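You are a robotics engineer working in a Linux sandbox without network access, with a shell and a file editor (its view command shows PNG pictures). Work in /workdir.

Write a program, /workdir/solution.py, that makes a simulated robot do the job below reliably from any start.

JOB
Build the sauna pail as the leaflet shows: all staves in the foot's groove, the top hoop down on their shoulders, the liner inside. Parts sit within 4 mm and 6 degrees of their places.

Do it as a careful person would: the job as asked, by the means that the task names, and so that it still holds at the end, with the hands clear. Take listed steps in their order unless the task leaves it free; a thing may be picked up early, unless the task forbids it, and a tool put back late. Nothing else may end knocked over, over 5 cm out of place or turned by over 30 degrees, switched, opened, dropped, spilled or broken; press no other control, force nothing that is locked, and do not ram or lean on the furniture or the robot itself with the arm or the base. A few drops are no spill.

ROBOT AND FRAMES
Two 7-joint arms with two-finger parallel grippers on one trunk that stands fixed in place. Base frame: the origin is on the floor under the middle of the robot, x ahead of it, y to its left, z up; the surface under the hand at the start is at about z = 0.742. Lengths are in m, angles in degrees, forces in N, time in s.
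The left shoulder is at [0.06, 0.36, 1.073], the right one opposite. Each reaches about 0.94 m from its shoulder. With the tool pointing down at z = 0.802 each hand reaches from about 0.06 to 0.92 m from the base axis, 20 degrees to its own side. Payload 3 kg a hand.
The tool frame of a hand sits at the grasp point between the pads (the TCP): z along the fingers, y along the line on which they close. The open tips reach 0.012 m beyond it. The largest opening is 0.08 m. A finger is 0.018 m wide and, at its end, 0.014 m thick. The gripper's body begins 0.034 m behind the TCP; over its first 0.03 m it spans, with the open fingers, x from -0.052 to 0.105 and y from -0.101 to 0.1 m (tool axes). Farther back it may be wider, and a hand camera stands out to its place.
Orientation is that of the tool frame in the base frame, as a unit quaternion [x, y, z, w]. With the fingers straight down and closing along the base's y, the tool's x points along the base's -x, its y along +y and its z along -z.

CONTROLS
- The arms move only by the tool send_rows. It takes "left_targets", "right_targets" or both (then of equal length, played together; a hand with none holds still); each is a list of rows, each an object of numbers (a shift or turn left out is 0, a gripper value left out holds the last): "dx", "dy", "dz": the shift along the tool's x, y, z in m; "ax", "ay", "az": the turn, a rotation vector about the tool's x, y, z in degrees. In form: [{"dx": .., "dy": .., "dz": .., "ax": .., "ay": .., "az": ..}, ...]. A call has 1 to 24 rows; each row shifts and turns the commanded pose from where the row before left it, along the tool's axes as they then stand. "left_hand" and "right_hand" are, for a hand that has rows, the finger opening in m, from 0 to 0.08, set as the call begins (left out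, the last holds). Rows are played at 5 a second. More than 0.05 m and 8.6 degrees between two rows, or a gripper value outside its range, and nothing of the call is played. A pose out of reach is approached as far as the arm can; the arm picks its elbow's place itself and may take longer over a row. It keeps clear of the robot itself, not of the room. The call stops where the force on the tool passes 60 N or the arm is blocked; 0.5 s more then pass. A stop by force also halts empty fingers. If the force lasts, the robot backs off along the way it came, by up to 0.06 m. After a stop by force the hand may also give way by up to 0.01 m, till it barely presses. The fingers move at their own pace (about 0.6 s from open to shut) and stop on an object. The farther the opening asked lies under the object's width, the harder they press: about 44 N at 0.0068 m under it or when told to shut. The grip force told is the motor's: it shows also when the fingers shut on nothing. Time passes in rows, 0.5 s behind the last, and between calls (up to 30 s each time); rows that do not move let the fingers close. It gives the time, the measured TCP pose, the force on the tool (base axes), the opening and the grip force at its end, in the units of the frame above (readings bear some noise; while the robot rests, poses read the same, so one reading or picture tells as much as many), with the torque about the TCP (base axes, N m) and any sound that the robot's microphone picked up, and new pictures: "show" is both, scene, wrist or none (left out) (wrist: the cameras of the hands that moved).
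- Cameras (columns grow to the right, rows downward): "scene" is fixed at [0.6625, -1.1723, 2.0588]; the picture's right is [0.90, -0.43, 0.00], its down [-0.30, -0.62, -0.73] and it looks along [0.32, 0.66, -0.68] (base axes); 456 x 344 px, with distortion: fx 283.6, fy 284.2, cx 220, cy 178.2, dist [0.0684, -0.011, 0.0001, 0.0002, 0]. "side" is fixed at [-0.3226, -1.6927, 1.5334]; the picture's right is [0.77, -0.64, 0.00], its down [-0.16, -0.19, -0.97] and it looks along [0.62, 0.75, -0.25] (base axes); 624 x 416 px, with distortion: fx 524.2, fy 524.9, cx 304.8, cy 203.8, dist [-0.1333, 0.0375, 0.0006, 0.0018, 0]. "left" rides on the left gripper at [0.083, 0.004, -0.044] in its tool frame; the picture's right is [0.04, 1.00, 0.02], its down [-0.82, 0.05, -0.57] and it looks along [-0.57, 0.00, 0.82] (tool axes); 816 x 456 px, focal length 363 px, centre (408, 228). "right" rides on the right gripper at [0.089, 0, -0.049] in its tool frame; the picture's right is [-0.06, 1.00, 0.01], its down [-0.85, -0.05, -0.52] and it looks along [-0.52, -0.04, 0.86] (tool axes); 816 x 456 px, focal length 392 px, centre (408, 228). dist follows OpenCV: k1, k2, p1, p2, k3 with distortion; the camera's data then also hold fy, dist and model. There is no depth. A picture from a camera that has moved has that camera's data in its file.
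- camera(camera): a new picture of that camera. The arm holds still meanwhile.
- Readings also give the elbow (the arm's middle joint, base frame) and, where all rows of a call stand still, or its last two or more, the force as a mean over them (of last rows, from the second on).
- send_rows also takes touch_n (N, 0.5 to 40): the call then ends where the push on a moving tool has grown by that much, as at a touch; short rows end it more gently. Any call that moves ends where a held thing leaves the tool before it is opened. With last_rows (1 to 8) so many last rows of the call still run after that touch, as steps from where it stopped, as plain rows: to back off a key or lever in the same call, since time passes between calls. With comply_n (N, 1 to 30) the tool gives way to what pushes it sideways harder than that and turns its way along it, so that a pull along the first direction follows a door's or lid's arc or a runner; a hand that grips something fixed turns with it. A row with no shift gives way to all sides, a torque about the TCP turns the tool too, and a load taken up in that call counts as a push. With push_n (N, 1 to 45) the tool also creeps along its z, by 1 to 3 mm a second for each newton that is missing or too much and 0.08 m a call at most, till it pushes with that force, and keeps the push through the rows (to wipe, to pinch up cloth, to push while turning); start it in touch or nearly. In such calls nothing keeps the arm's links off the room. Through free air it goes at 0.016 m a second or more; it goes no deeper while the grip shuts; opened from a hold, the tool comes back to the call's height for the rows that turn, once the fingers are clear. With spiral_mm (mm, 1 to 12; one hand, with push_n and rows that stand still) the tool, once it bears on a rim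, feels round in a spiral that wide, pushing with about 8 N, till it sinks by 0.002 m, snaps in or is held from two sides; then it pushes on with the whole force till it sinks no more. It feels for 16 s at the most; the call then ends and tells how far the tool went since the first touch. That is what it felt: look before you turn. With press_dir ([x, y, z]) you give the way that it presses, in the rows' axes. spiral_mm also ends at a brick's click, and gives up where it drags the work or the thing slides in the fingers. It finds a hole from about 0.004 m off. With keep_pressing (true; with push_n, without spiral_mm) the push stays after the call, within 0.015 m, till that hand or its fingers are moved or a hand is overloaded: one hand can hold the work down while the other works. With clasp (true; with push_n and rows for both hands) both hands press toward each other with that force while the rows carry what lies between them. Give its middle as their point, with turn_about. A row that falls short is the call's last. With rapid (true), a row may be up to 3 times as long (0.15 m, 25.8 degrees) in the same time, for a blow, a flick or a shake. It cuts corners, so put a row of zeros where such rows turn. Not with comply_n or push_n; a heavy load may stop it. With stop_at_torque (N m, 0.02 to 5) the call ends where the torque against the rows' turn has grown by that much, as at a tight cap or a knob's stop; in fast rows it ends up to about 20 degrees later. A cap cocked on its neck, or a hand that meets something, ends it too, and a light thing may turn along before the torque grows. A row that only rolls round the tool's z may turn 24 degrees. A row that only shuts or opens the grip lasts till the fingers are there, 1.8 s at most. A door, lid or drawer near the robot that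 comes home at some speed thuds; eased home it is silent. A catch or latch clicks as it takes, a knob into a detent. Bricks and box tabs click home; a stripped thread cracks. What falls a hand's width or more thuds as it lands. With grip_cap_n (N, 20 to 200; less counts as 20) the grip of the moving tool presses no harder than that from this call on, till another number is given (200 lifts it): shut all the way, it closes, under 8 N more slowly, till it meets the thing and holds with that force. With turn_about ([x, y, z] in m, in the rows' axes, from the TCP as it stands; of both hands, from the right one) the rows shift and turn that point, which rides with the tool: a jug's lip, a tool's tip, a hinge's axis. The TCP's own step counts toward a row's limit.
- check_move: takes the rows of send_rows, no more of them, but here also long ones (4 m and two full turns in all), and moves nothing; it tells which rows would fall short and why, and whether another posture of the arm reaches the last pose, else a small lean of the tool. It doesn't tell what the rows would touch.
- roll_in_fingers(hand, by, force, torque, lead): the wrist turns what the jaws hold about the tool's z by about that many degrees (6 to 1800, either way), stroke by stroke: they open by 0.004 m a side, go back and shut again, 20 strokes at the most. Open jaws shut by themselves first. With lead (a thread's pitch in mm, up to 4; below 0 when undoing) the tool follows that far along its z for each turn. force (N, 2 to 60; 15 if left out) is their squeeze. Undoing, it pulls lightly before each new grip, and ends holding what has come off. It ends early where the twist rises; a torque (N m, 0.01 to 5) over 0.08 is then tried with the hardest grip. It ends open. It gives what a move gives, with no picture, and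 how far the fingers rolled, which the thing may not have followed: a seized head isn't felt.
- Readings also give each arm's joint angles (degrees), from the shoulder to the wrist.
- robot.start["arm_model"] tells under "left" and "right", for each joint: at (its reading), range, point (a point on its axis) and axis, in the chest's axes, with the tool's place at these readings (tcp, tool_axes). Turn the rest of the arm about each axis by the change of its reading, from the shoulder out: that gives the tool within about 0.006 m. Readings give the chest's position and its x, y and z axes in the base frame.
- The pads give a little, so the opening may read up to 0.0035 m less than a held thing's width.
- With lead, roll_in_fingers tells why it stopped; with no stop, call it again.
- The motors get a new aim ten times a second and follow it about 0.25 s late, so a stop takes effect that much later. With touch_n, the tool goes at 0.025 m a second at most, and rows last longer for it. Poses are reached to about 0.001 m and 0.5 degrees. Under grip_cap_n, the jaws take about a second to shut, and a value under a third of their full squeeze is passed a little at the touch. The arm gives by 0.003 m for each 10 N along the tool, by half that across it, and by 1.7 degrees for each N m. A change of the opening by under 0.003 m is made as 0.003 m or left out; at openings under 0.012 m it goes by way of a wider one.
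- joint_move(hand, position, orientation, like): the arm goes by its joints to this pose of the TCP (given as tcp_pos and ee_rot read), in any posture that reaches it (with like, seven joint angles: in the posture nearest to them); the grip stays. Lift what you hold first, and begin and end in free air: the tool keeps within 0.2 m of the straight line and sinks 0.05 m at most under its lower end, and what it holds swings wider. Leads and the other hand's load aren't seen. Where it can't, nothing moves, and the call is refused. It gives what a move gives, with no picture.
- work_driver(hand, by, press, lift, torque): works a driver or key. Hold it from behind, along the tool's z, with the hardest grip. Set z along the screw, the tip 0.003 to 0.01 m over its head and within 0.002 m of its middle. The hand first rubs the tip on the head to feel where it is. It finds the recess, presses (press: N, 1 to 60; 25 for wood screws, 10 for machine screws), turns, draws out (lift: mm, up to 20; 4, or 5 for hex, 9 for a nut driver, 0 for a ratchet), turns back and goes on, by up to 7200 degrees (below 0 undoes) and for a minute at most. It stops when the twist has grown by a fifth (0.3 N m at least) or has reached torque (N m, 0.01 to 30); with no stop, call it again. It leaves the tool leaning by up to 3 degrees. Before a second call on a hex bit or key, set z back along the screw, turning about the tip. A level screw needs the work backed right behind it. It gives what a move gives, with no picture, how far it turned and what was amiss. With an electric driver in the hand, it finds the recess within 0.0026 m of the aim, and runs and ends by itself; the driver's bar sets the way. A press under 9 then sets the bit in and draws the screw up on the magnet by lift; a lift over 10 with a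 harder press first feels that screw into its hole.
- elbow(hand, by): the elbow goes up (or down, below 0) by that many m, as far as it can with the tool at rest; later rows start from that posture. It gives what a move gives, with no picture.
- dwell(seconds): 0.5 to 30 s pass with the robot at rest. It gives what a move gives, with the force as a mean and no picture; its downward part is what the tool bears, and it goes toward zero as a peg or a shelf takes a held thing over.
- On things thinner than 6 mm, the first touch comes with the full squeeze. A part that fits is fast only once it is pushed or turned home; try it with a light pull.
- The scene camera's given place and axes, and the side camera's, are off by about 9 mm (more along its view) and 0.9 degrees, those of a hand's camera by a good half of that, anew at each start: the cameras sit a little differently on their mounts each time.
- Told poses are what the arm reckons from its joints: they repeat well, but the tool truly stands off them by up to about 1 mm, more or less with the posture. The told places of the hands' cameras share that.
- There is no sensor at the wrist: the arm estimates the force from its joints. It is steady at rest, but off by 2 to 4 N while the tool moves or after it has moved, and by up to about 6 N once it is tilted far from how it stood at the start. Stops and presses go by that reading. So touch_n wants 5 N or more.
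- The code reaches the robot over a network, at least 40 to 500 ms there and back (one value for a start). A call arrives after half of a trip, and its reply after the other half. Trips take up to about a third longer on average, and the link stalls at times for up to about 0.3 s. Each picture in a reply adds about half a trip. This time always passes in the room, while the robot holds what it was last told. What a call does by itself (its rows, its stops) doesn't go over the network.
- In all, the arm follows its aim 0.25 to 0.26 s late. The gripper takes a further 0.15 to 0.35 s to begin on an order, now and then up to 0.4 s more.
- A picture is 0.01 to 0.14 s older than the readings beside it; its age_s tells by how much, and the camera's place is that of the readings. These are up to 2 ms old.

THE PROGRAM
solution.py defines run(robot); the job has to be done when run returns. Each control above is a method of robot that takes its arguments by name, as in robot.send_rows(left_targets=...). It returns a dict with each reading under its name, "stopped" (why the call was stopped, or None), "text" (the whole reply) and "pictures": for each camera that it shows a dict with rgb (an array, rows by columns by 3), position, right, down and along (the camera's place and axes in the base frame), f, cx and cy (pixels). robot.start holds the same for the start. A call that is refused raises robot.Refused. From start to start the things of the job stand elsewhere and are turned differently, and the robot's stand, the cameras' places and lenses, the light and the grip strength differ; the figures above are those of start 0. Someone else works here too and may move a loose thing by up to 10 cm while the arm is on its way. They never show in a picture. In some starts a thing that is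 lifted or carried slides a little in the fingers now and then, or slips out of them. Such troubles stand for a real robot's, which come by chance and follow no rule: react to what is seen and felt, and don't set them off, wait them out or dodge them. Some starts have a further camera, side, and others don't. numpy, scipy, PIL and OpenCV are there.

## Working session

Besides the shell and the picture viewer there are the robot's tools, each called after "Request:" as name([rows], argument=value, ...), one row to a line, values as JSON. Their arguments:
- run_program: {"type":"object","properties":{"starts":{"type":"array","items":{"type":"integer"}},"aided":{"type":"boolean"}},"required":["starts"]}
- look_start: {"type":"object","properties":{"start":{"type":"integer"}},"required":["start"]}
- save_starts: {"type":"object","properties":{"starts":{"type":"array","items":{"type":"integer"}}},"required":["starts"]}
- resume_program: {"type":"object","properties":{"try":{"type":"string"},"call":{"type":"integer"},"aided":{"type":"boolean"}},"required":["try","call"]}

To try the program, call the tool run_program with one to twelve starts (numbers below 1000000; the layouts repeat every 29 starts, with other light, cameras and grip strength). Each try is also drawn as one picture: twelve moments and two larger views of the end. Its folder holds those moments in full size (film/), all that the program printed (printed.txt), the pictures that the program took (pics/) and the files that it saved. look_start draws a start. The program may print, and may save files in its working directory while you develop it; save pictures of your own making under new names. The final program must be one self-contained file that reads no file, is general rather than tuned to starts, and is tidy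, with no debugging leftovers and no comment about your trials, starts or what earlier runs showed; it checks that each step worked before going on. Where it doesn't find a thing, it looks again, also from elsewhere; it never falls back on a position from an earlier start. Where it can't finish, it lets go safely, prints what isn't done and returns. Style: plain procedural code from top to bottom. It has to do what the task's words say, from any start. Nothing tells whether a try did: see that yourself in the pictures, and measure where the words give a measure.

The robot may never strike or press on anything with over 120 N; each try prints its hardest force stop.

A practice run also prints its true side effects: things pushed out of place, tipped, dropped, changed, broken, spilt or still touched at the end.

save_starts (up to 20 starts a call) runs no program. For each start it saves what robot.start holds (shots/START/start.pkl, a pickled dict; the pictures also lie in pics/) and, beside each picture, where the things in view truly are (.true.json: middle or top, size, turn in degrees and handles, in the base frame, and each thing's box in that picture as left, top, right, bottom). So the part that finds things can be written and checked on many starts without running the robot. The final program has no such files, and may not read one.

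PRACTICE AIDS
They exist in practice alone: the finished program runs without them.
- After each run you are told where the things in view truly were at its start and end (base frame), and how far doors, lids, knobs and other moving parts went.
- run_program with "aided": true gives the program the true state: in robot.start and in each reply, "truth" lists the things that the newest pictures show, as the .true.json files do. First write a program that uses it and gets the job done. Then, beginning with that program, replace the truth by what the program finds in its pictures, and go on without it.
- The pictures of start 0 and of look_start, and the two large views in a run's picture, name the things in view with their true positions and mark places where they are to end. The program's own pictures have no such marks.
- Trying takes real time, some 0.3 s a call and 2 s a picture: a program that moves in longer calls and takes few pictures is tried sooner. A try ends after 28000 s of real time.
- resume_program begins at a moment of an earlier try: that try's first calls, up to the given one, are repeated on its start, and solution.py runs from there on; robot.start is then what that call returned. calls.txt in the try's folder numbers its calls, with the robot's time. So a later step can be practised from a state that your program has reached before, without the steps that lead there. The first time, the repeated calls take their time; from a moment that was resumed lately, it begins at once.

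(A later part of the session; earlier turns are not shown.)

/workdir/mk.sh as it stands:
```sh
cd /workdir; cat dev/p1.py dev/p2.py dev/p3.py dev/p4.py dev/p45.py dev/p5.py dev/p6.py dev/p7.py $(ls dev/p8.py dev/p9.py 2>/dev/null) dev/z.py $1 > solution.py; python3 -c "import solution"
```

```bash
cd /workdir && cat dev/p5.py dev/p7.py
```

```text
# ---------------------------------------------------------------- looking around

def board_heading(job):
    return np.degrees(np.arctan2(job["board"][1, 1], job["board"][0, 1]))


def aloft(job, hand, pose, height=0.0):
    """This pose within reach, at the given height or else as high as needed to pass over everything on the board."""
    lowest = apply(pose, corners_of(arm_boxes(job, hand, pose, 0.08)))[..., 2].min()
    clear = job["board"][2, 3] + TRAVEL_HEIGHT + max(0.0, pose[2, 3] - lowest - 0.025)
    return within_reach(hand, pose, max(height, clear))


def travel(job, hand, goal, opening=None):
    """Take the empty hand to above the goal, over the top of everything on the board."""
    start, end = aloft(job, hand, job["aim"][hand]), aloft(job, hand, goal, goal[2, 3])
    if job["aim"][hand][2, 3] < start[2, 3] - 0.003:
        move(job, hand, [start])
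    raise_elbow(job, hand)
    return move(job, hand, [end], opening=opening) or move(job, hand, [end], opening=opening)


def park(job, hand):
    """Take the hand aside, to where its camera watches the foot."""
    place = np.array([0.45, job["board"][1, 3] + 0.42 * SIDE[hand], job["board"][2, 3] + 0.28])
    toward = job["board"][:3, 3] - place
    travel(job, hand, tool_pose(place, np.degrees(np.arctan2(toward[1], toward[0]))) @ turn("y", -25), opening=0.08)
    unwind_shoulder(job, hand)
    job["parked"].add(hand)


def take_turn(job, hand):
    """But for a handover, only one hand is over the board at a time."""
    if OTHER[hand] not in job["parked"] and not job["held"]:
        park(job, OTHER[hand])
    job["parked"].discard(hand)


def settle(job):
    command(job, "dwell", seconds=0.5)


def snap(job, hand):
    return make_view(job, hand, job["robot"].camera(camera=hand)["pictures"][hand])


def look_at(job, hand, target, heading, slant=30, height=0.0):
    """A view of the target from a heading on the board, with the line of sight at a slant from plumb."""
    mount = job["mount"][hand]["pose"]
    lean = np.clip(slant - np.degrees(np.arccos(mount[2, 2])), -20, 20)
    pose = tool_pose((0, 0, 0), board_heading(job) + heading) @ turn("y", -lean)
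    height += job["board"][2, 3] + TRAVEL_HEIGHT
    eye = raised(pose, height) @ mount
    place = target - eye[:3, 3] - eye[:3, 2] * (target[2] - eye[2, 3]) / eye[2, 2]
    take_turn(job, hand)
    travel(job, hand, shift(*place[:2], height) @ pose, opening=0.08)
    settle(job)
    return snap(job, hand)


def survey(job, hand):
    """Views of the foot and of this hand's half of the board, varied enough to calibrate its camera."""
    views = []
    for out, depth, heading, slant, height in ((140, -20, -75, 22, 0.0), (60, -10, -35, 42, 0.02), (130, -10, 0, 25, 0.07),
                                               (300, -10, 0, 35, 0.0), (260, -20, 50, 18, 0.05), (110, -20, 90, 45, 0.0)):
        target = apply(job["board"], np.array([-SIDE[hand] * out, depth, 50]) * MM)
        views.append(look_at(job, hand, target, -SIDE[hand] * heading, slant, height))
    return views


def find_site(job):
    """Find the board and on it the foot, looking from elsewhere if need be. Gives the views that show them, or None."""
    views = [make_view(job, camera, picture) for camera, picture in job["robot"].start["pictures"].items()]
    for aside in (0.0, -0.4, 0.4, 0.0):
        board = find_board(job, views)
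        job["board"] = shift(0.75, aside, BENCH_HEIGHT + 0.03) @ turn("z", -90) if board is None else board
        views = [view for hand in HANDS for view in survey(job, hand)]
        job["foot"] = None if board is None else find_foot(job, views)
        if job["foot"]:
            return views
        job["scale"] = 1.0
        for mount in job["mount"].values():
            mount["pose"] = mount["told"]
    return None


def find_kit(job):
    """Find the foot and the loose parts. False if there is no foot to build on."""
    views = find_site(job)
    if views is None:
        return False
    job["board"] = job["foot"]["pose"]
    job["things"], job["rails"] = [job["foot"]], {"kind": "rails", "pose": job["board"]}
    for kind in 2 * list(KIT):
        if missing(job, kind):
            half_x, half_y = (230, 128) if kind == "stave" else (420, 150)
            poses = upright_poses(job, kind, job["board"] @ kit_shift(job, *BOARD_MIDDLE, 0), half_x, half_y)
            find_among(job, views, kind, [poses], FOUND)
            refine_scene(job, views)
    for hand in HANDS:
        find_fingers(job, hand, [view for view in views if view["camera"] == hand])
    return True


def nearest_hand(place):
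    return min(HANDS, key=lambda hand: norm(place - shoulder(hand)))


def look_around(job, place, height=0.04):
    hand = nearest_hand(place)
    views = [look_at(job, hand, place, heading, slant, height) for heading, slant in ((-65, 30), (0, 18), (65, 30))]
    return line_up(job, views)


def line_up(job, views, ignored=None):
    """Fit the views to the known things but one, following the foot's play in its nest, and note each arm's error."""
    foot, loose = job["foot"], loose_parts(job)
    fitted = [thing for thing in job["things"] if not among(thing, [foot, ignored, *loose])]
    copies = [dict(part) for part in fitted]
    things = [foot, *copies, *(part for part in loose if part is not ignored)]
    ways = [leeway(view, 1, 0.15) for view in views] + [leeway(part, 0.5, 0.7) for part in copies]
    ways.append(leeway(foot, (0.6, 0.6, 0.01), (0.01, 0.01, 0.5), about=job["board"]))
    before = foot["pose"]
    for view in views:
        register(job, view, things)
    fit(job, views, things, ways, (4, 3, 2), [job["rails"]] + [thing for thing in job["things"] if thing is ignored])
    for part in fitted:
        part["pose"] = foot["pose"] @ inv(before) @ part["pose"]
    for view in views:
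        hand, error = view["camera"], view["pose"] @ inv(view["told"])
        for poses in (job["tool"], job["aim"]):
            poses[hand] = error @ inv(job["error"][hand]) @ poses[hand]
        job["error"][hand] = error
    log('views',*[np.r_[(v['pose']-v['told'])[:3,3]*1e3,vec(v['pose']@inv(v['told']))[3:],support(job,[v],job['foot'],others(job,job['foot']))] for v in views[:2]],vec(inv(job['board'])@foot['pose'])[[0,1,5]])
    return views


def observe(job, hands, ignored=None):
    settle(job)
    return line_up(job, [snap(job, hand) for hand in hands], ignored)


def search_around(job, pose, expected, least):
    """Look for all missing parts around a pose: an expected one about there, any upright nearby, staves toppled or lying."""
    local = inv(job["board"]) @ pose
    origin = job["board"] @ shift(*local[:2, 3], 0) @ turn("z", np.degrees(np.arctan2(local[1, 0], local[0, 0])))
    views = look_around(job, raised(origin, 0.04)[:3, 3])
    all_in_place(job, views)
    if expected and settles(job, views, expected) > FOUND:
        admit(job, expected)
    for kind in KIT:
        pose_sets = [upright_poses(job, kind, origin, 150, 150)] if missing(job, kind) else []
        if kind == "stave" and pose_sets:
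            tilts = [side * tilt for side in (-1, 1) for tilt in range(10, 100, 8)]
            pose_sets += [fallen_poses(job, origin, 45, range(-30, 31, 10), tilts, (-12, 0, 12), (-10, 0, 10))] if expected else []
            pose_sets += [fallen_poses(job, origin, 150, range(0, 360, 10), (70, 80, 90), [0], (-10, 0, 12, 26))]
        find_among(job, views, kind, pose_sets, least)
    log('SEARCHED',vec(local)[:2],{k:missing(job,k) for k in KIT},[vec(inv(job['board'])@t['pose']).round() for t in job['things'] if tilt_of(t['pose'])>FALLEN])


def find_missing(job, least=SURE):
    """Look for the parts that are not located, first where parts were last lost, then all over the board."""
    sweep, tried = [job["board"] @ shift(x, -0.02, 0) for x in (-0.12, 0.12, -0.36, 0.36)], []
    while any(missing(job, kind) for kind in KIT) and sweep:
        untried = [part for part in job["lost"][-4:] if not among(part, tried)]
        if untried:
            tried.append(untried[-1])
            search_around(job, tried[-1]["pose"], dict(tried[-1]), least)
        else:
            search_around(job, sweep.pop(0), None, least)
    if not any(missing(job, kind) for kind in KIT):
        job["lost"].clear()


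def settles(job, views, part):
    """Track a part that may have sunk, slid or tipped a little, more widely if need be, and give its support."""
    quality = track(job, views, part, (1.5, 1.5, 4), (2, 2, 1), middle_of(job, part["kind"]))
    for _ in range(4):
        if quality < SURE:
            quality = track(job, views, part, (3, 3, 8), (4, 4, 3), middle_of(job, part["kind"]))
    log('rest',round(quality,2),*[np.array(support(job,[v],part,others(job,part))) for v in views]); true(job,part,'rest')
    return quality


def lose(job, part):
    log('LOST',part['kind'],vec(inv(job['board'])@part['pose']))
    job["lost"].append(part)
    job["things"] = [thing for thing in job["things"] if thing is not part]


def all_in_place(job, views):
    """Check the loose parts that these views show; one that is no longer there is given up as lost."""
    gone = []
    o=[]
    for part in loose_parts(job):
        trial, scenery = dict(part), others(job, part)
        fit(job, views, [trial], [leeway(trial, 0.5, 0.2)], (4, 3, 2), scenery)
        quality, tried = support(job, views, trial, scenery)
        if tried>5: o.append(f"{part['kind'][:2]} {quality:.2f}/{tried:.0f}/{difference(trial['pose'], part['pose'])[0]*1e3:.1f}")
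        if tried > 40 and quality < STILL_THERE:
            gone.append(part)
    log('check',*o)
    for part in gone:
        lose(job, part)
    return not gone


# ---------------------------------------------------------------- moving a part

def misfit(job, part, seat):
    """How far a part is from a seat: the offset of its middle (m), its greatest rise (m) and its angle (degrees)."""
    offset = inv(seat) @ part["pose"]
    shape = SHAPES[part["kind"]]
    points = job["scale"] * np.vstack([shape["middle"], *shape["corners"]])
    moved = apply(offset, points) - points
    return moved[0], moved[:, 2].max(), tilt_of(offset) if part["kind"] == "liner" else difference(seat, part["pose"])[1]


def nearest_seat(job, part, slot):
    return max(seats(job, part["kind"], slot), key=lambda seat: seat[:3, 0] @ part["pose"][:3, 0])


def occupant(job, kind, slot):
    """The part that has entered this seat, even if it is not fully down, or None."""
    for part in job["things"]:
        if part["kind"] == kind:
            offset, high, angle = misfit(job, part, nearest_seat(job, part, slot))
            if norm(offset[:2]) < 0.008 and angle < 12 and -0.005 < high < {"hoop": 0.03, "liner": 0.05}.get(kind, 0.024):
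                return part
    return None


def loose_parts(job):
    fitted = [job["foot"]] + [occupant(job, *step) for step in STEPS]
    return [thing for thing in job["things"] if not among(thing, fitted)]


def take_hold(job, part, grip):
    """Grip the part, looking twice on the way whether it is still there."""
    hand, grasp = grip["hand"], part["pose"] @ grip["pose"]
    take_turn(job, hand)
    travel(job, hand, drawn_back(grasp, 0.08), opening=grip["width"] + FINGER_ROOM)
    views = observe(job, [hand])
    if not all_in_place(job, views) or not move(job, hand, [drawn_back(grasp, way) for way in (0.08, 0.035)], step=0.025):
        return False
    views += observe(job, [hand])
    if not all_in_place(job, views[1:]):
        return False
    room = (0.7, 0.7) if has_fallen(part) else ((0.7, 0.7, 0.3), (0.1, 0.1, 0.7))
    fit(job, views, [part], [leeway(part, *room)], (4, 3, 2), others(job, part))
    if support(job, views, part, others(job, part))[0] < SURE:
        track(job, views, part, (8, 3, 0.7), (0.3, 0.3, 5))
    log('target',np.array(support(job, views, part, others(job, part)))); true(job,part,'before grasp')
    planned, grasp = grasp, part["pose"] @ grip["pose"]
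    if difference(planned, grasp)[0] > 0.003:
        return False
    move(job, hand, [grasp], step=0.005, touch_n=8)
    if difference(job["tool"][hand], grasp)[0] < 0.004:
        hold = inv(job["tool"][hand]) @ part["pose"]
        hold[1, 3] = inv(grip["pose"])[1, 3]
        if abs(set_fingers(job, hand, 0.0) - grip["width"]) < 0.004 and holding(job, hand):
            job["held"], part["hold"] = part, hold
            return True
    lose(job, part)
    return False


def let_go(job, grip):
    hand = grip["hand"]
    if job["reply"][hand + "_grip_force"] > 5:
        set_fingers(job, hand, max(grip["width"], job["reply"][hand + "_gripper_width"]) + RELEASE_ROOM)
    draw_back(job, hand)


def hand_over(job, plan):
    """Offer the held stave and let the other hand take it. Whichever hand is left empty goes aside."""
    part, giver = plan["part"], plan["first grip"]["hand"]
    if not (carry(job, giver, part, plan["offer"]) and bear(job, giver, part, [plan["offer"] @ inv(part["hold"])])
            and see_held(job, giver, part)):
        return False
    taken = take_hold(job, part, plan["grip"])
    grip = plan["first grip"] if taken else plan["grip"]
    set_fingers(job, grip["hand"], grip["width"] + FINGER_ROOM)
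    move(job, grip["hand"], [job["aim"][grip["hand"]] @ shift(0, 0, -0.08)], step=0.01)
    park(job, grip["hand"])
    return taken


def holding(job, hand):
    return job["reply"][hand + "_gripper_width"] > 0.001 and job["reply"][hand + "_grip_force"] > 5


def bear(job, hand, part, goals, **options):
    """Move with a part in the fingers. False if the move did not end as planned."""
    arrived = move(job, hand, goals, **options)
    part["pose"] = job["tool"][hand] @ part["hold"]
    return arrived and holding(job, hand)


def see_held(job, hand, part):
    """Measure how the part sits in the fingers now."""
    views = observe(job, HANDS, part)
    tool = views[HANDS.index(hand)]["pose"]
    part["pose"] = tool @ part["hold"]
    true(job,part,'held, predicted')
    quality = track(job, views, part, (2.5, 0.6, 2.5), (1.5, 3, 1), inv(part["hold"]))
    for _ in range(4):
        if quality < SURE:
            quality = track(job, views, part, (6, 0.6, 6), (1.5, 9, 1), inv(part["hold"]))
    log('held',round(quality,2),vec(inv(tool)@part['pose']@inv(part['hold'])),*[np.array(support(job,[v],part,others(job,part))) for v in views])
    true(job,part,'held, seen')
    if quality > STILL_THERE:
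        part["hold"] = inv(tool) @ part["pose"]
    return quality > STILL_THERE


def carry(job, hand, part, goal):
    """Lift the part over all that is on the way, and bring it above the goal."""
    start, end = job["aim"][hand], goal @ inv(part["hold"])
    cloud, way = surroundings(job, part), np.linspace(part["pose"][:2, 3], goal[:2, 3], 30)
    below = cKDTree(way).query(cloud[:, :2])[0] < (0.06 if part["kind"] in STAVES and not has_fallen(part) else 0.2)
    hang = max(start[2, 3] - cloud_of(job, part)[:, 2].min(), end[2, 3] - goal[2, 3])
    height = max(cloud[below, 2].max(initial=0) + hang + 0.03, aloft(job, hand, start)[2, 3], aloft(job, hand, end)[2, 3])
    lift = [raised(start, 0.09)] if height > start[2, 3] + 0.09 else []
    return bear(job, hand, part, lift + [within_reach(hand, start, height), within_reach(hand, end, height)])


def release_cost(job, hand, part, goal):
    """The cost of letting the part go at the goal, held as it now is."""
    opening = job["reply"][hand + "_gripper_width"] + RELEASE_ROOM
    return pose_cost(job, hand, release_pose(job, part, goal) @ inv(part["hold"]), opening, surroundings(job, part), 0.3 * MM)


def put_in(job, hand, part, goal):
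    """Bring the part to the mouth of its seat, a little aside of what it has to pass, and feel it down."""
    far = job["foot"]["pose"][:3, 1]
    aside, mouth, enough = {"hoop": (0.01 * far, 0.033, 0.021), "liner": (-0.005 * far, 0.095, 0.004)}.get(
        part["kind"], (-0.005 * goal[:3, 1], 0.032, 0.004))
    if on_board(job, goal):
        aside, mouth, enough = 0 * far, 0.02, 0.004
    if not (carry(job, hand, part, shift(*aside) @ goal) and see_held(job, hand, part) and np.isfinite(release_cost(job, hand, part, goal))):
        return False
    for nudge in ((0, 0), (0, 1.3), (0, -1.3), (1.3, 0.5), (-1.3, 0.5), (0, 2.6), (0, -2.6)):
        above = shift(*aside) @ raised(goal, mouth) @ inv(part["hold"])
        if job["aim"][hand][2, 3] > above[2, 3] + 0.03:
            bear(job, hand, part, [raised(above, min(0.085, job["aim"][hand][2, 3] - above[2, 3]))], step=0.02)
        if not bear(job, hand, part, [above], step=0.005, touch_n=8) or not see_held(job, hand, part):
            return False
        seat = goal @ shift(nudge[0] * MM, nudge[1] * MM, 0) @ inv(part["hold"])
        bear(job, hand, part, [raised(seat, mouth - 0.002)], step=0.002, degrees=1.0)
        if bear(job, hand, part, [raised(seat, 0.005)], step=0.003, touch_n=7, loaded=True):
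            bear(job, hand, part, [raised(seat, -0.005)], step=0.001, touch_n=6, loaded=True)
        if not holding(job, hand):
            return False
        log('depth',nudge,round((part["pose"][2, 3] - goal[2, 3])*1e3,1))
        if part["pose"][2, 3] - goal[2, 3] < enough:
            return True
        bear(job, hand, part, [raised(seat, mouth)], step=0.01)
    return False


def draw_back(job, hand):
    if job["aim"][hand][2, 3] < aloft(job, hand, job["aim"][hand])[2, 3] - 0.03:
        move(job, hand, [drawn_back(job["aim"][hand], 0.03)], step=0.01)
        move(job, hand, [aloft(job, hand, job["aim"][hand])])


def see_at_rest(job, part):
    """See where a part has come to rest that the hand has just left."""
    if settles(job, observe(job, HANDS, part), part) < FOUND:
        lose(job, part)


def put_down(job, hand, part, origin):
    """Bring a part that could not be fitted back to its place or to a free one; failing that, lower it till it touches."""
    place = min([origin] + free_places(job, part), key=lambda pose: release_cost(job, hand, part, pose))
    log('PUT DOWN',vec(inv(job['board'])@place))
    if not put_in(job, hand, part, place) and holding(job, hand):
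        lowest = within_reach(hand, job["aim"][hand], job["board"][2, 3] + 0.015)
        bear(job, hand, part, [lowest], step=0.004, touch_n=7, loaded=True)


def transfer(job, plan):
    """Carry out a plan. Whatever happens, the hands end empty and high, and the part seen or noted as lost."""
    part, grip, origin = plan["part"], plan.get("first grip", plan["grip"]), plan["part"]["pose"]
    part["presses"] = 0
    going = take_hold(job, part, grip) and bear(job, grip["hand"], part, [drawn_back(job["aim"][grip["hand"]], 0.03)], step=0.01)
    if going and "offer" in plan:
        going = hand_over(job, plan)
        grip = plan["grip"] if going else grip
    if not (going and put_in(job, grip["hand"], part, plan["goal"])):
        log('FAILED',holding(job,grip['hand']))
        job["failed grips"].append(grip["name"])
        if job["held"] and holding(job, grip["hand"]):
            put_down(job, grip["hand"], part, origin)
    let_go(job, grip)
    if job["held"]:
        job["held"] = None
        see_at_rest(job, part)


def approach(job, hand, pose):
    """Bring the shut fingertips to just above a pose."""
    take_turn(job, hand)
    travel(job, hand, pose, opening=0.0)
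    move(job, hand, [raised(pose, 0.02)], step=0.025)
    return observe(job, [hand])


def drag(job, plan):
    hand, part = plan["hand"], plan["part"]
    if all_in_place(job, approach(job, hand, plan["pose"])):
        move(job, hand, [raised(plan["pose"], -0.008)], step=0.002, touch_n=7, loaded=True)
        start = job["aim"][hand]
        move(job, hand, 3 * [start] + [shift(*plan["way"]) @ start], step=0.005, push_n=9, loaded=True)
        part["pose"] = shift(*(job["tool"][hand] - start)[:2, 3], 0) @ part["pose"]
        lose(job, part)
    draw_back(job, hand)


def press_down(job, part, seat):
    """Press once with shut fingers where the part stands high, harder with each try."""
    part["presses"] = part.get("presses", 0) + 1
    plan = plan_press(job, part, seat)
    if plan is None:
        return
    hand, seated, offset, name = plan
    force = min(40, 12 + 3 * part["presses"])
    if part["kind"] == "hoop" and offset[2] > 0.009:
        # Until the hoop is flush with the staves' tips, the fingers can stand squarely on it.
        seated, offset = shift(*0.006 * unit((seat - seated)[:2, 3]), 0.006) @ seated, offset - 0.006 * UP
    start = shift(*offset) @ raised(seated, 0.004)
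    approach(job, hand, start)
    if move(job, hand, [start], step=0.004, touch_n=10):
        move(job, hand, [seated, raised(seated, -0.001 - 0.0003 * force)], step=0.001, touch_n=force, loaded=True)
    else:
        job["failed grips"].append(name)
    log('press',hand,force,offset*1e3,vec(inv(job['board'])@seated)[:3],tool_numbers(hand,seated)[3:],'end',(job['tool'][hand]-seated)[:3,3]*1e3,job['reply'][hand+'_wrist_force'])
    draw_back(job, hand)
    see_at_rest(job, part)


# ---------------------------------------------------------------- the job

def is_fitted(job, kind, slot):
    """Whether the seat is filled. A corner that stands a little high is worth a few presses, but not many."""
    part = occupant(job, kind, slot)
    if part is None:
        return False
    offset, high, angle = misfit(job, part, nearest_seat(job, part, slot))
    allowed = (0.0018 if kind == "hoop" else 0.003) + 0.0002 * part.get("presses", 0)
    return norm(offset) < 0.0035 and angle < 5 and high < allowed


def open_steps(job):
    return [step for step in STEPS if not is_fitted(job, *step)]


def inspect(job):
    """Measure all fitted parts again, from three sides."""
    views = look_around(job, raised(job["foot"]["pose"], 0.07)[:3, 3])
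    all_in_place(job, views)
    for step in STEPS:
        part = occupant(job, *step)
        if part and track(job, views, part, (0.7, 0.7, 2), (1, 1, 0.5), middle_of(job, part["kind"])) < STILL_THERE:
            lose(job, part)
        if part: log('inspect',step,np.array(support(job,views,part,others(job,part))),mis(job,part,nearest_seat(job,part,step[1]))); true(job,part,'inspect')


def work_on(job, kind, slot):
    """Do the next thing toward filling this seat. False if there is no way to."""
    part = occupant(job, kind, slot)
    if part and part.get("presses", 0) < (12 if kind == "hoop" else 3):
        mark(job,'press',None,None)
        press_down(job, part, nearest_seat(job, part, slot))
        log('misfit',mis(job,part,nearest_seat(job,part,slot)))
        return True
    parts = [part] if part else [loose for loose in loose_parts(job) if loose["kind"] == kind]
    plan = plan_step(job, parts, kind, slot)
    mark(job,kind,slot,plan)
    if plan:
        transfer(job, plan)
        log('misfit',mis(job,plan['part'],plan['goal']))
        return True
    plan = cheapest(plan_drag(job, part) for part in filter(has_fallen, parts))
    if plan:
        log('DRAG',plan['hand'],plan['way']@job['board'][:3,:3]*1e3,round(plan['cost'],1),tool_numbers(plan['hand'],plan['pose']))
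        drag(job, plan)
    return plan is not None


def build(job):
    """Follow the leaflet, inspecting the pail before the hoop goes on, before the liner goes in, and at the end."""
    inspected, stuck = set(), 0
    find_missing(job)
    for _ in range(80):
        steps, losses = open_steps(job), len(job["lost"])
        if len(steps) in {0, 1, 2} - inspected:
            mark(job,'inspect',None,None)
            inspected.add(len(steps))
            inspect(job)
        elif not steps or stuck > 2:
            return
        elif not work_on(job, *steps[0]):
            stuck += 1
            inspect(job)
            find_missing(job, FOUND)
        if len(job["lost"]) > losses:
            mark(job,'search',None,None)
            find_missing(job)


def run(robot):
    job = {"robot": robot, "tool": {}, "mount": {}, "parked": set(), "scale": 1.0, "failed grips": [], "lost": [], "held": None,
           "error": {hand: np.eye(4) for hand in HANDS}, "fingers": {hand: np.eye(4) for hand in HANDS},
           "random": np.random.default_rng(0)}
    JOB.append(job)
    note_reply(job, robot.start)
    job["aim"] = dict(job["tool"])
    if not find_kit(job):
        print("Nothing is done: the pail's foot was not found.")
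        return
    log('scale',job['scale'],[vec(inv(m['told'])@m['pose']) for m in job['mount'].values()])
    build(job)
    mark(job,'end',None,None)
    log('OPEN',open_steps(job))
    for hand in sorted(set(HANDS) - job["parked"]):
        park(job, hand)
    left = [kind if slot is None else f"{kind} in slot {slot}" for kind, slot in open_steps(job)]
    print("Not fitted: " + ", ".join(left) if left else "The pail is built.")
```

```bash
cd /workdir && sh mk.sh && grep -n "^RESUME" solution.py | cut -c1-40 && cat lg.sh && cat dev/p3.py dev/p4.py
```

```text
1721:RESUME=None
for d in "$@"; do echo "#### $d"; grep -v -E 'cand|views|TRUE|check|held 0\.[6-9]|stop .* touch|depth \(0, 0\) -?[01]\.|rest 0\.[6-9]|foot|pads|target .{1,3}0\.[7-9]|scale|== press|\] inspect|^chest' runs/$d/log.txt | sed -E 's/  +/ /g; s/\[ /[/g; s/(===== .* cost [0-9.]+ [a-z]* ?\[[^]]*\]).*/\1/' | awk '/misfit/{sub(/^\[[0-9]+\] misfit/," ->"); printf "%s",$0; next} {printf "\n%s",substr($0,1,190)} END{print ""}'; done

# ---------------------------------------------------------------- pictures

def make_view(job, camera, picture):
    """A picture with its lens data. For a hand's camera, the view's pose is that of the tool."""
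    axes = np.array([picture["right"], picture["down"], picture["along"]], float).T
    told = frame(Rotation.from_matrix(axes).as_matrix(), picture["position"])
    image = cv2.GaussianBlur((np.asarray(picture["rgb"], np.float32) / 255 + 0.02) ** 0.7, (0, 0), 0.7)
    smooth = cv2.GaussianBlur(image, (0, 0), 1.0)
    green = (smooth[..., 1] - smooth[..., 0]) / (smooth[..., 1] + smooth[..., 0] + 0.1)
    view = {"camera": camera, "pose": told, "image": image,
            "green": np.clip((green - 0.02) / 0.04, 0, 1), "light": smooth.max(-1) > 0.35,
            "focal": np.array([picture["f"], picture.get("fy", picture["f"])]),
            "centre": np.array([picture["cx"], picture["cy"]]) - 0.5, "dist": picture.get("dist")}
    if camera in HANDS:
        first = inv(job["tool"][camera]) @ told
        mount = job["mount"].setdefault(camera, {"told": first, "pose": first})
        view["told"] = told @ inv(mount["told"])
        view["pose"] = job["error"][camera] @ view["told"]
        view["tools"] = dict(job["tool"])
        view["openings"] = {hand: job["reply"][hand + "_gripper_width"] for hand in HANDS}
    return view


def eye_of(job, view):
    return view["pose"] @ job["mount"][view["camera"]]["pose"] if view["camera"] in HANDS else view["pose"]


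def project(job, view, points, border=3):
    """Pixels of points in the base frame, and which of them are in the picture."""
    local = apply(inv(eye_of(job, view)), points)
    flat = local[..., :2] / np.maximum(local[..., 2:], 0.01)
    if view["dist"] is not None:
        square = np.minimum((flat ** 2).sum(-1, keepdims=True), 2.0)
        flat = flat * (1 + view["dist"][0] * square + view["dist"][1] * square ** 2)
    pixels = flat * view["focal"] + view["centre"]
    last = np.array(view["image"].shape[1::-1]) - 1
    return pixels, (local[..., 2] > 0.02) & ((pixels >= border) & (pixels <= last - border)).all(-1)


def look_up(layer, pixels, *channels):
    columns = np.clip(pixels[..., 0] + 0.5, 0, layer.shape[1] - 1).astype(int)
    return layer[(np.clip(pixels[..., 1] + 0.5, 0, layer.shape[0] - 1).astype(int), columns, *channels)]


def find_board(job, views):
    """A rough pose of the foot from the green work board, or None."""
    xs, ys = np.arange(0.2, 1.4, 0.005), np.arange(-1.1, 1.1, 0.005)
    points = np.stack(np.broadcast_arrays(xs[:, None], ys[None, :], BENCH_HEIGHT + 0.012), -1)
    green, seen = np.zeros(points.shape[:2]), np.zeros(points.shape[:2])
    for view in views:
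        pixels, inside = project(job, view, points)
        green += inside * look_up(view["green"], pixels)
        seen += inside
    green = (green / np.maximum(seen, 1)).astype(np.float32)
    ahead, left = np.mgrid[-55:56, -95:96] * 0.005
    best, pose = 0.15, None
    for yaw in np.arange(-30, 30.1, 1.5):
        depth, width = np.abs(np.tensordot(turn("z", -yaw)[:2, :2], [ahead, left], 1))
        board = (depth < 0.135) & (width < 0.366)
        around = (depth < 0.185) & (width < 0.416) & ~board
        match = cv2.filter2D(green, -1, board / board.sum() - around / around.sum(), borderType=cv2.BORDER_CONSTANT)
        if match.max() > best:
            best = match.max()
            pose = shift(*points[np.unravel_index(match.argmax(), match.shape)]) @ turn("z", yaw - 90) @ shift(0, 0.019, 0)
    return pose



# ---------------------------------------------------------------- fitting shapes to pictures

def crosses(planes, points, eye):
    """Which lines from the points to the eye pass through one of these convex pieces."""
    near = np.tensordot(points, planes[..., :3], (1, 2)) + planes[..., 3] + 0.2 * MM
    far = planes[..., :3] @ eye + planes[..., 3] + 0.2 * MM
    part = near / np.where(near == far, 1e-9, near - far)
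    enter = np.where(near > 0, np.where(far < 0, part, 2.0), 0.0).max(-1)
    leave = np.where(far > 0, part, 1.0).min(-1)
    return (enter < np.minimum(leave, 1.0)).any(-1)


def hidden(job, view, points, things):
    """Which points lie behind one of the things, the camera's own fingers or the other hand."""
    eye = eye_of(job, view)[:3, 3]
    covered = np.zeros(len(points), bool)
    for hand, opening in view["openings"].items():
        tool = view["pose"] if hand == view["camera"] else view["tools"][hand]
        boxes = gripper_boxes(job, hand, opening)[:6 if hand == view["camera"] else None]
        boxes = boxes + np.array([[-2, -0.5, -1], [2, 0.5, 1.5]]) * MM
        planes = np.array([np.c_[np.r_[-np.eye(3), np.eye(3)], np.r_[low, -high]] for low, high in boxes])
        covered |= crosses(planes, apply(inv(tool), points), apply(inv(tool), eye))
    rays = unit(points - eye)
    for thing in things:
        shape = SHAPES[thing["kind"]]
        middle = apply(thing["pose"], job["scale"] * shape["middle"])
        close = ~covered & (norm(np.cross(rays, middle - eye), axis=1) < job["scale"] * shape["radius"])
        if close.any():
            local = apply(inv(thing["pose"]), np.vstack([points[close], eye])) / job["scale"]
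            covered[close] = crosses(shape["planes"], local[:-1], local[-1])
    return covered


def edges_in_view(job, view, thing, things):
    """The thing's edge points that this view shows, and which of them are on its outline."""
    edges = SHAPES[thing["kind"]]["edges"]
    sight = unit(apply(inv(thing["pose"]), eye_of(job, view)[:3, 3]) - job["scale"] * edges[:, 0])
    first, second = (sight * edges[:, 2]).sum(1), (sight * edges[:, 3]).sum(1)
    outline = first * second < 0
    crease = (np.minimum(first, second) > 0.1) & ((edges[:, 2] * edges[:, 3]).sum(1) < 0.92)
    points = apply(thing["pose"], job["scale"] * edges[:, 0])
    shown = (outline | crease) & project(job, view, points)[1]
    if shown.any():
        shown[shown] = ~hidden(job, view, points[shown], things)
    return edges[shown], outline[shown]


def nearest_edges(job, view, thing, edges, reach):
    """For each edge point the picture's edge within reach (pixels): its place, normal and strength (0 to 1)."""
    points = apply(thing["pose"], job["scale"] * edges[:, 0])
    pixels = project(job, view, points)[0]
    along = unit(project(job, view, points + MM * edges[:, 1] @ thing["pose"][:3, :3].T)[0] - pixels)
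    across = along[:, ::-1] * (1, -1)
    offsets = np.arange(-np.ceil(reach) - 2, np.ceil(reach) + 2.1, 1.0 if reach > 4 else 0.5)
    profile = 0
    for aside in (-1.5, 0, 1.5):
        spots = (pixels + aside * along)[:, None] + offsets[:, None] * across[:, None]
        profile = profile + cv2.remap(view["image"], spots.astype(np.float32), None, cv2.INTER_CUBIC,
                                      borderMode=cv2.BORDER_REPLICATE) / 3
    pitch = offsets[1] - offsets[0]
    slope = norm(profile[:, 2:] - profile[:, :-2], axis=2) / (2 * pitch)
    before, here, after = slope[:, :-2], slope[:, 1:-1], slope[:, 2:]
    places = offsets[2:-2] + 0.5 * pitch * np.clip((after - before) / np.maximum(2 * here - before - after, 1e-9), -1, 1)
    strength = np.where((here > before) & (here >= after), here ** 2 / (here ** 2 + 0.015 ** 2), 0.0)
    best = np.arange(len(edges)), (strength * here ** 0.3 * np.exp(-1.5 * (places / reach) ** 2)).argmax(1)
    return pixels + places[best][:, None] * across, across, strength[best] * (abs(places[best]) < reach)


def leeway(item, millimetres, degrees, pivot=np.eye(4), about=None):
    """How far a fit may take the pose of a thing, view or camera from a prior one, in the axes of a pivot on it."""
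    spread = np.r_[np.broadcast_to(millimetres, 3) * MM, np.radians(np.broadcast_to(degrees, 3))]
    return {"item": item, "spread": spread, "pivot": pivot, "prior": item["pose"] if about is None else about}


def fit(job, views, things, leeways, reaches, scenery=(), scale_spread=1e-6):
    """Move what has leeway until the things' edges lie on the pictures' edges, searching within shrinking reaches."""
    size = 6 * len(leeways) + 1
    first_scale = job["scale"]
    for reach in reaches:
        matches = []
        for view in views:
            for thing in things:
                edges, outline = edges_in_view(job, view, thing, [*things, *scenery])
                edges, outline = (edges[outline], outline[outline]) if reach > 4 else (edges, outline)
                if len(edges) > 2:
                    found, across, strength = nearest_edges(job, view, thing, edges, reach)
                    matches.append((view, thing, edges[:, 0], found, across, strength * np.where(outline, 1.0, 0.5)))
        for width in (0.6 * reach, 0.4 * reach, 0.3 * reach):
            stiffness = np.r_[np.ravel([way["spread"] for way in leeways]), scale_spread] ** -2.0
            offsets = [to_vector(inv(way["prior"] @ way["pivot"]) @ way["item"]["pose"] @ way["pivot"]) for way in leeways]
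            normal, pull = np.diag(stiffness), -stiffness * np.r_[np.ravel(offsets), job["scale"] - first_scale]
            for view, thing, model, found, across, strength in matches:
                eye = eye_of(job, view)
                points = apply(thing["pose"], job["scale"] * model)
                local = apply(inv(eye), points)
                miss = ((found - project(job, view, points)[0]) * across).sum(1)
                rate = across * view["focal"] / local[:, 2:]
                rate = np.c_[rate, -(rate * local[:, :2]).sum(1) / local[:, 2]] @ eye[:3, :3].T
                rows = np.zeros((len(miss), size))
                rows[:, -1] = (rate @ thing["pose"][:3, :3] * model).sum(1)
                for index, way in enumerate(leeways):
                    for item, pose, sign in ((thing, thing["pose"], 1), (view, view["pose"], -1), (job["mount"][view["camera"]], eye, -1)):
                        if way["item"] is item:
                            axes = pose @ way["pivot"]
                            push = sign * rate @ axes[:3, :3]
                            rows[:, 6 * index:6 * index + 6] = np.c_[push, np.cross(apply(inv(axes), points), push)]
                weights = strength / (1 + (miss / width) ** 2) ** 2 / (1.0 + 0.3 * reach) ** 2
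                normal += rows.T @ (rows * weights[:, None])
                pull += rows.T @ (weights * miss)
            step = np.linalg.solve(normal, pull)
            job["scale"] += step[-1]
            for way, change in zip(leeways, step[:-1].reshape(-1, 6)):
                way["item"]["pose"] = way["item"]["pose"] @ way["pivot"] @ from_vector(change) @ inv(way["pivot"])


def support(job, views, thing, scenery=()):
    """The share of the thing's visible edges that the pictures confirm, and how many points were tried."""
    confirmed = tried = 0.0
    for view in views:
        edges, outline = edges_in_view(job, view, thing, [thing, *scenery])
        if len(edges):
            found, _, strength = nearest_edges(job, view, thing, edges, 2)
            miss = norm(found - project(job, view, apply(thing["pose"], job["scale"] * edges[:, 0]))[0], axis=1)
            weights = np.where(outline, 1.0, 0.5)
            confirmed += weights @ (strength * np.exp(-0.5 * (miss / 0.8) ** 2))
            tried += weights.sum()
    return confirmed / (tried + 5), tried
```

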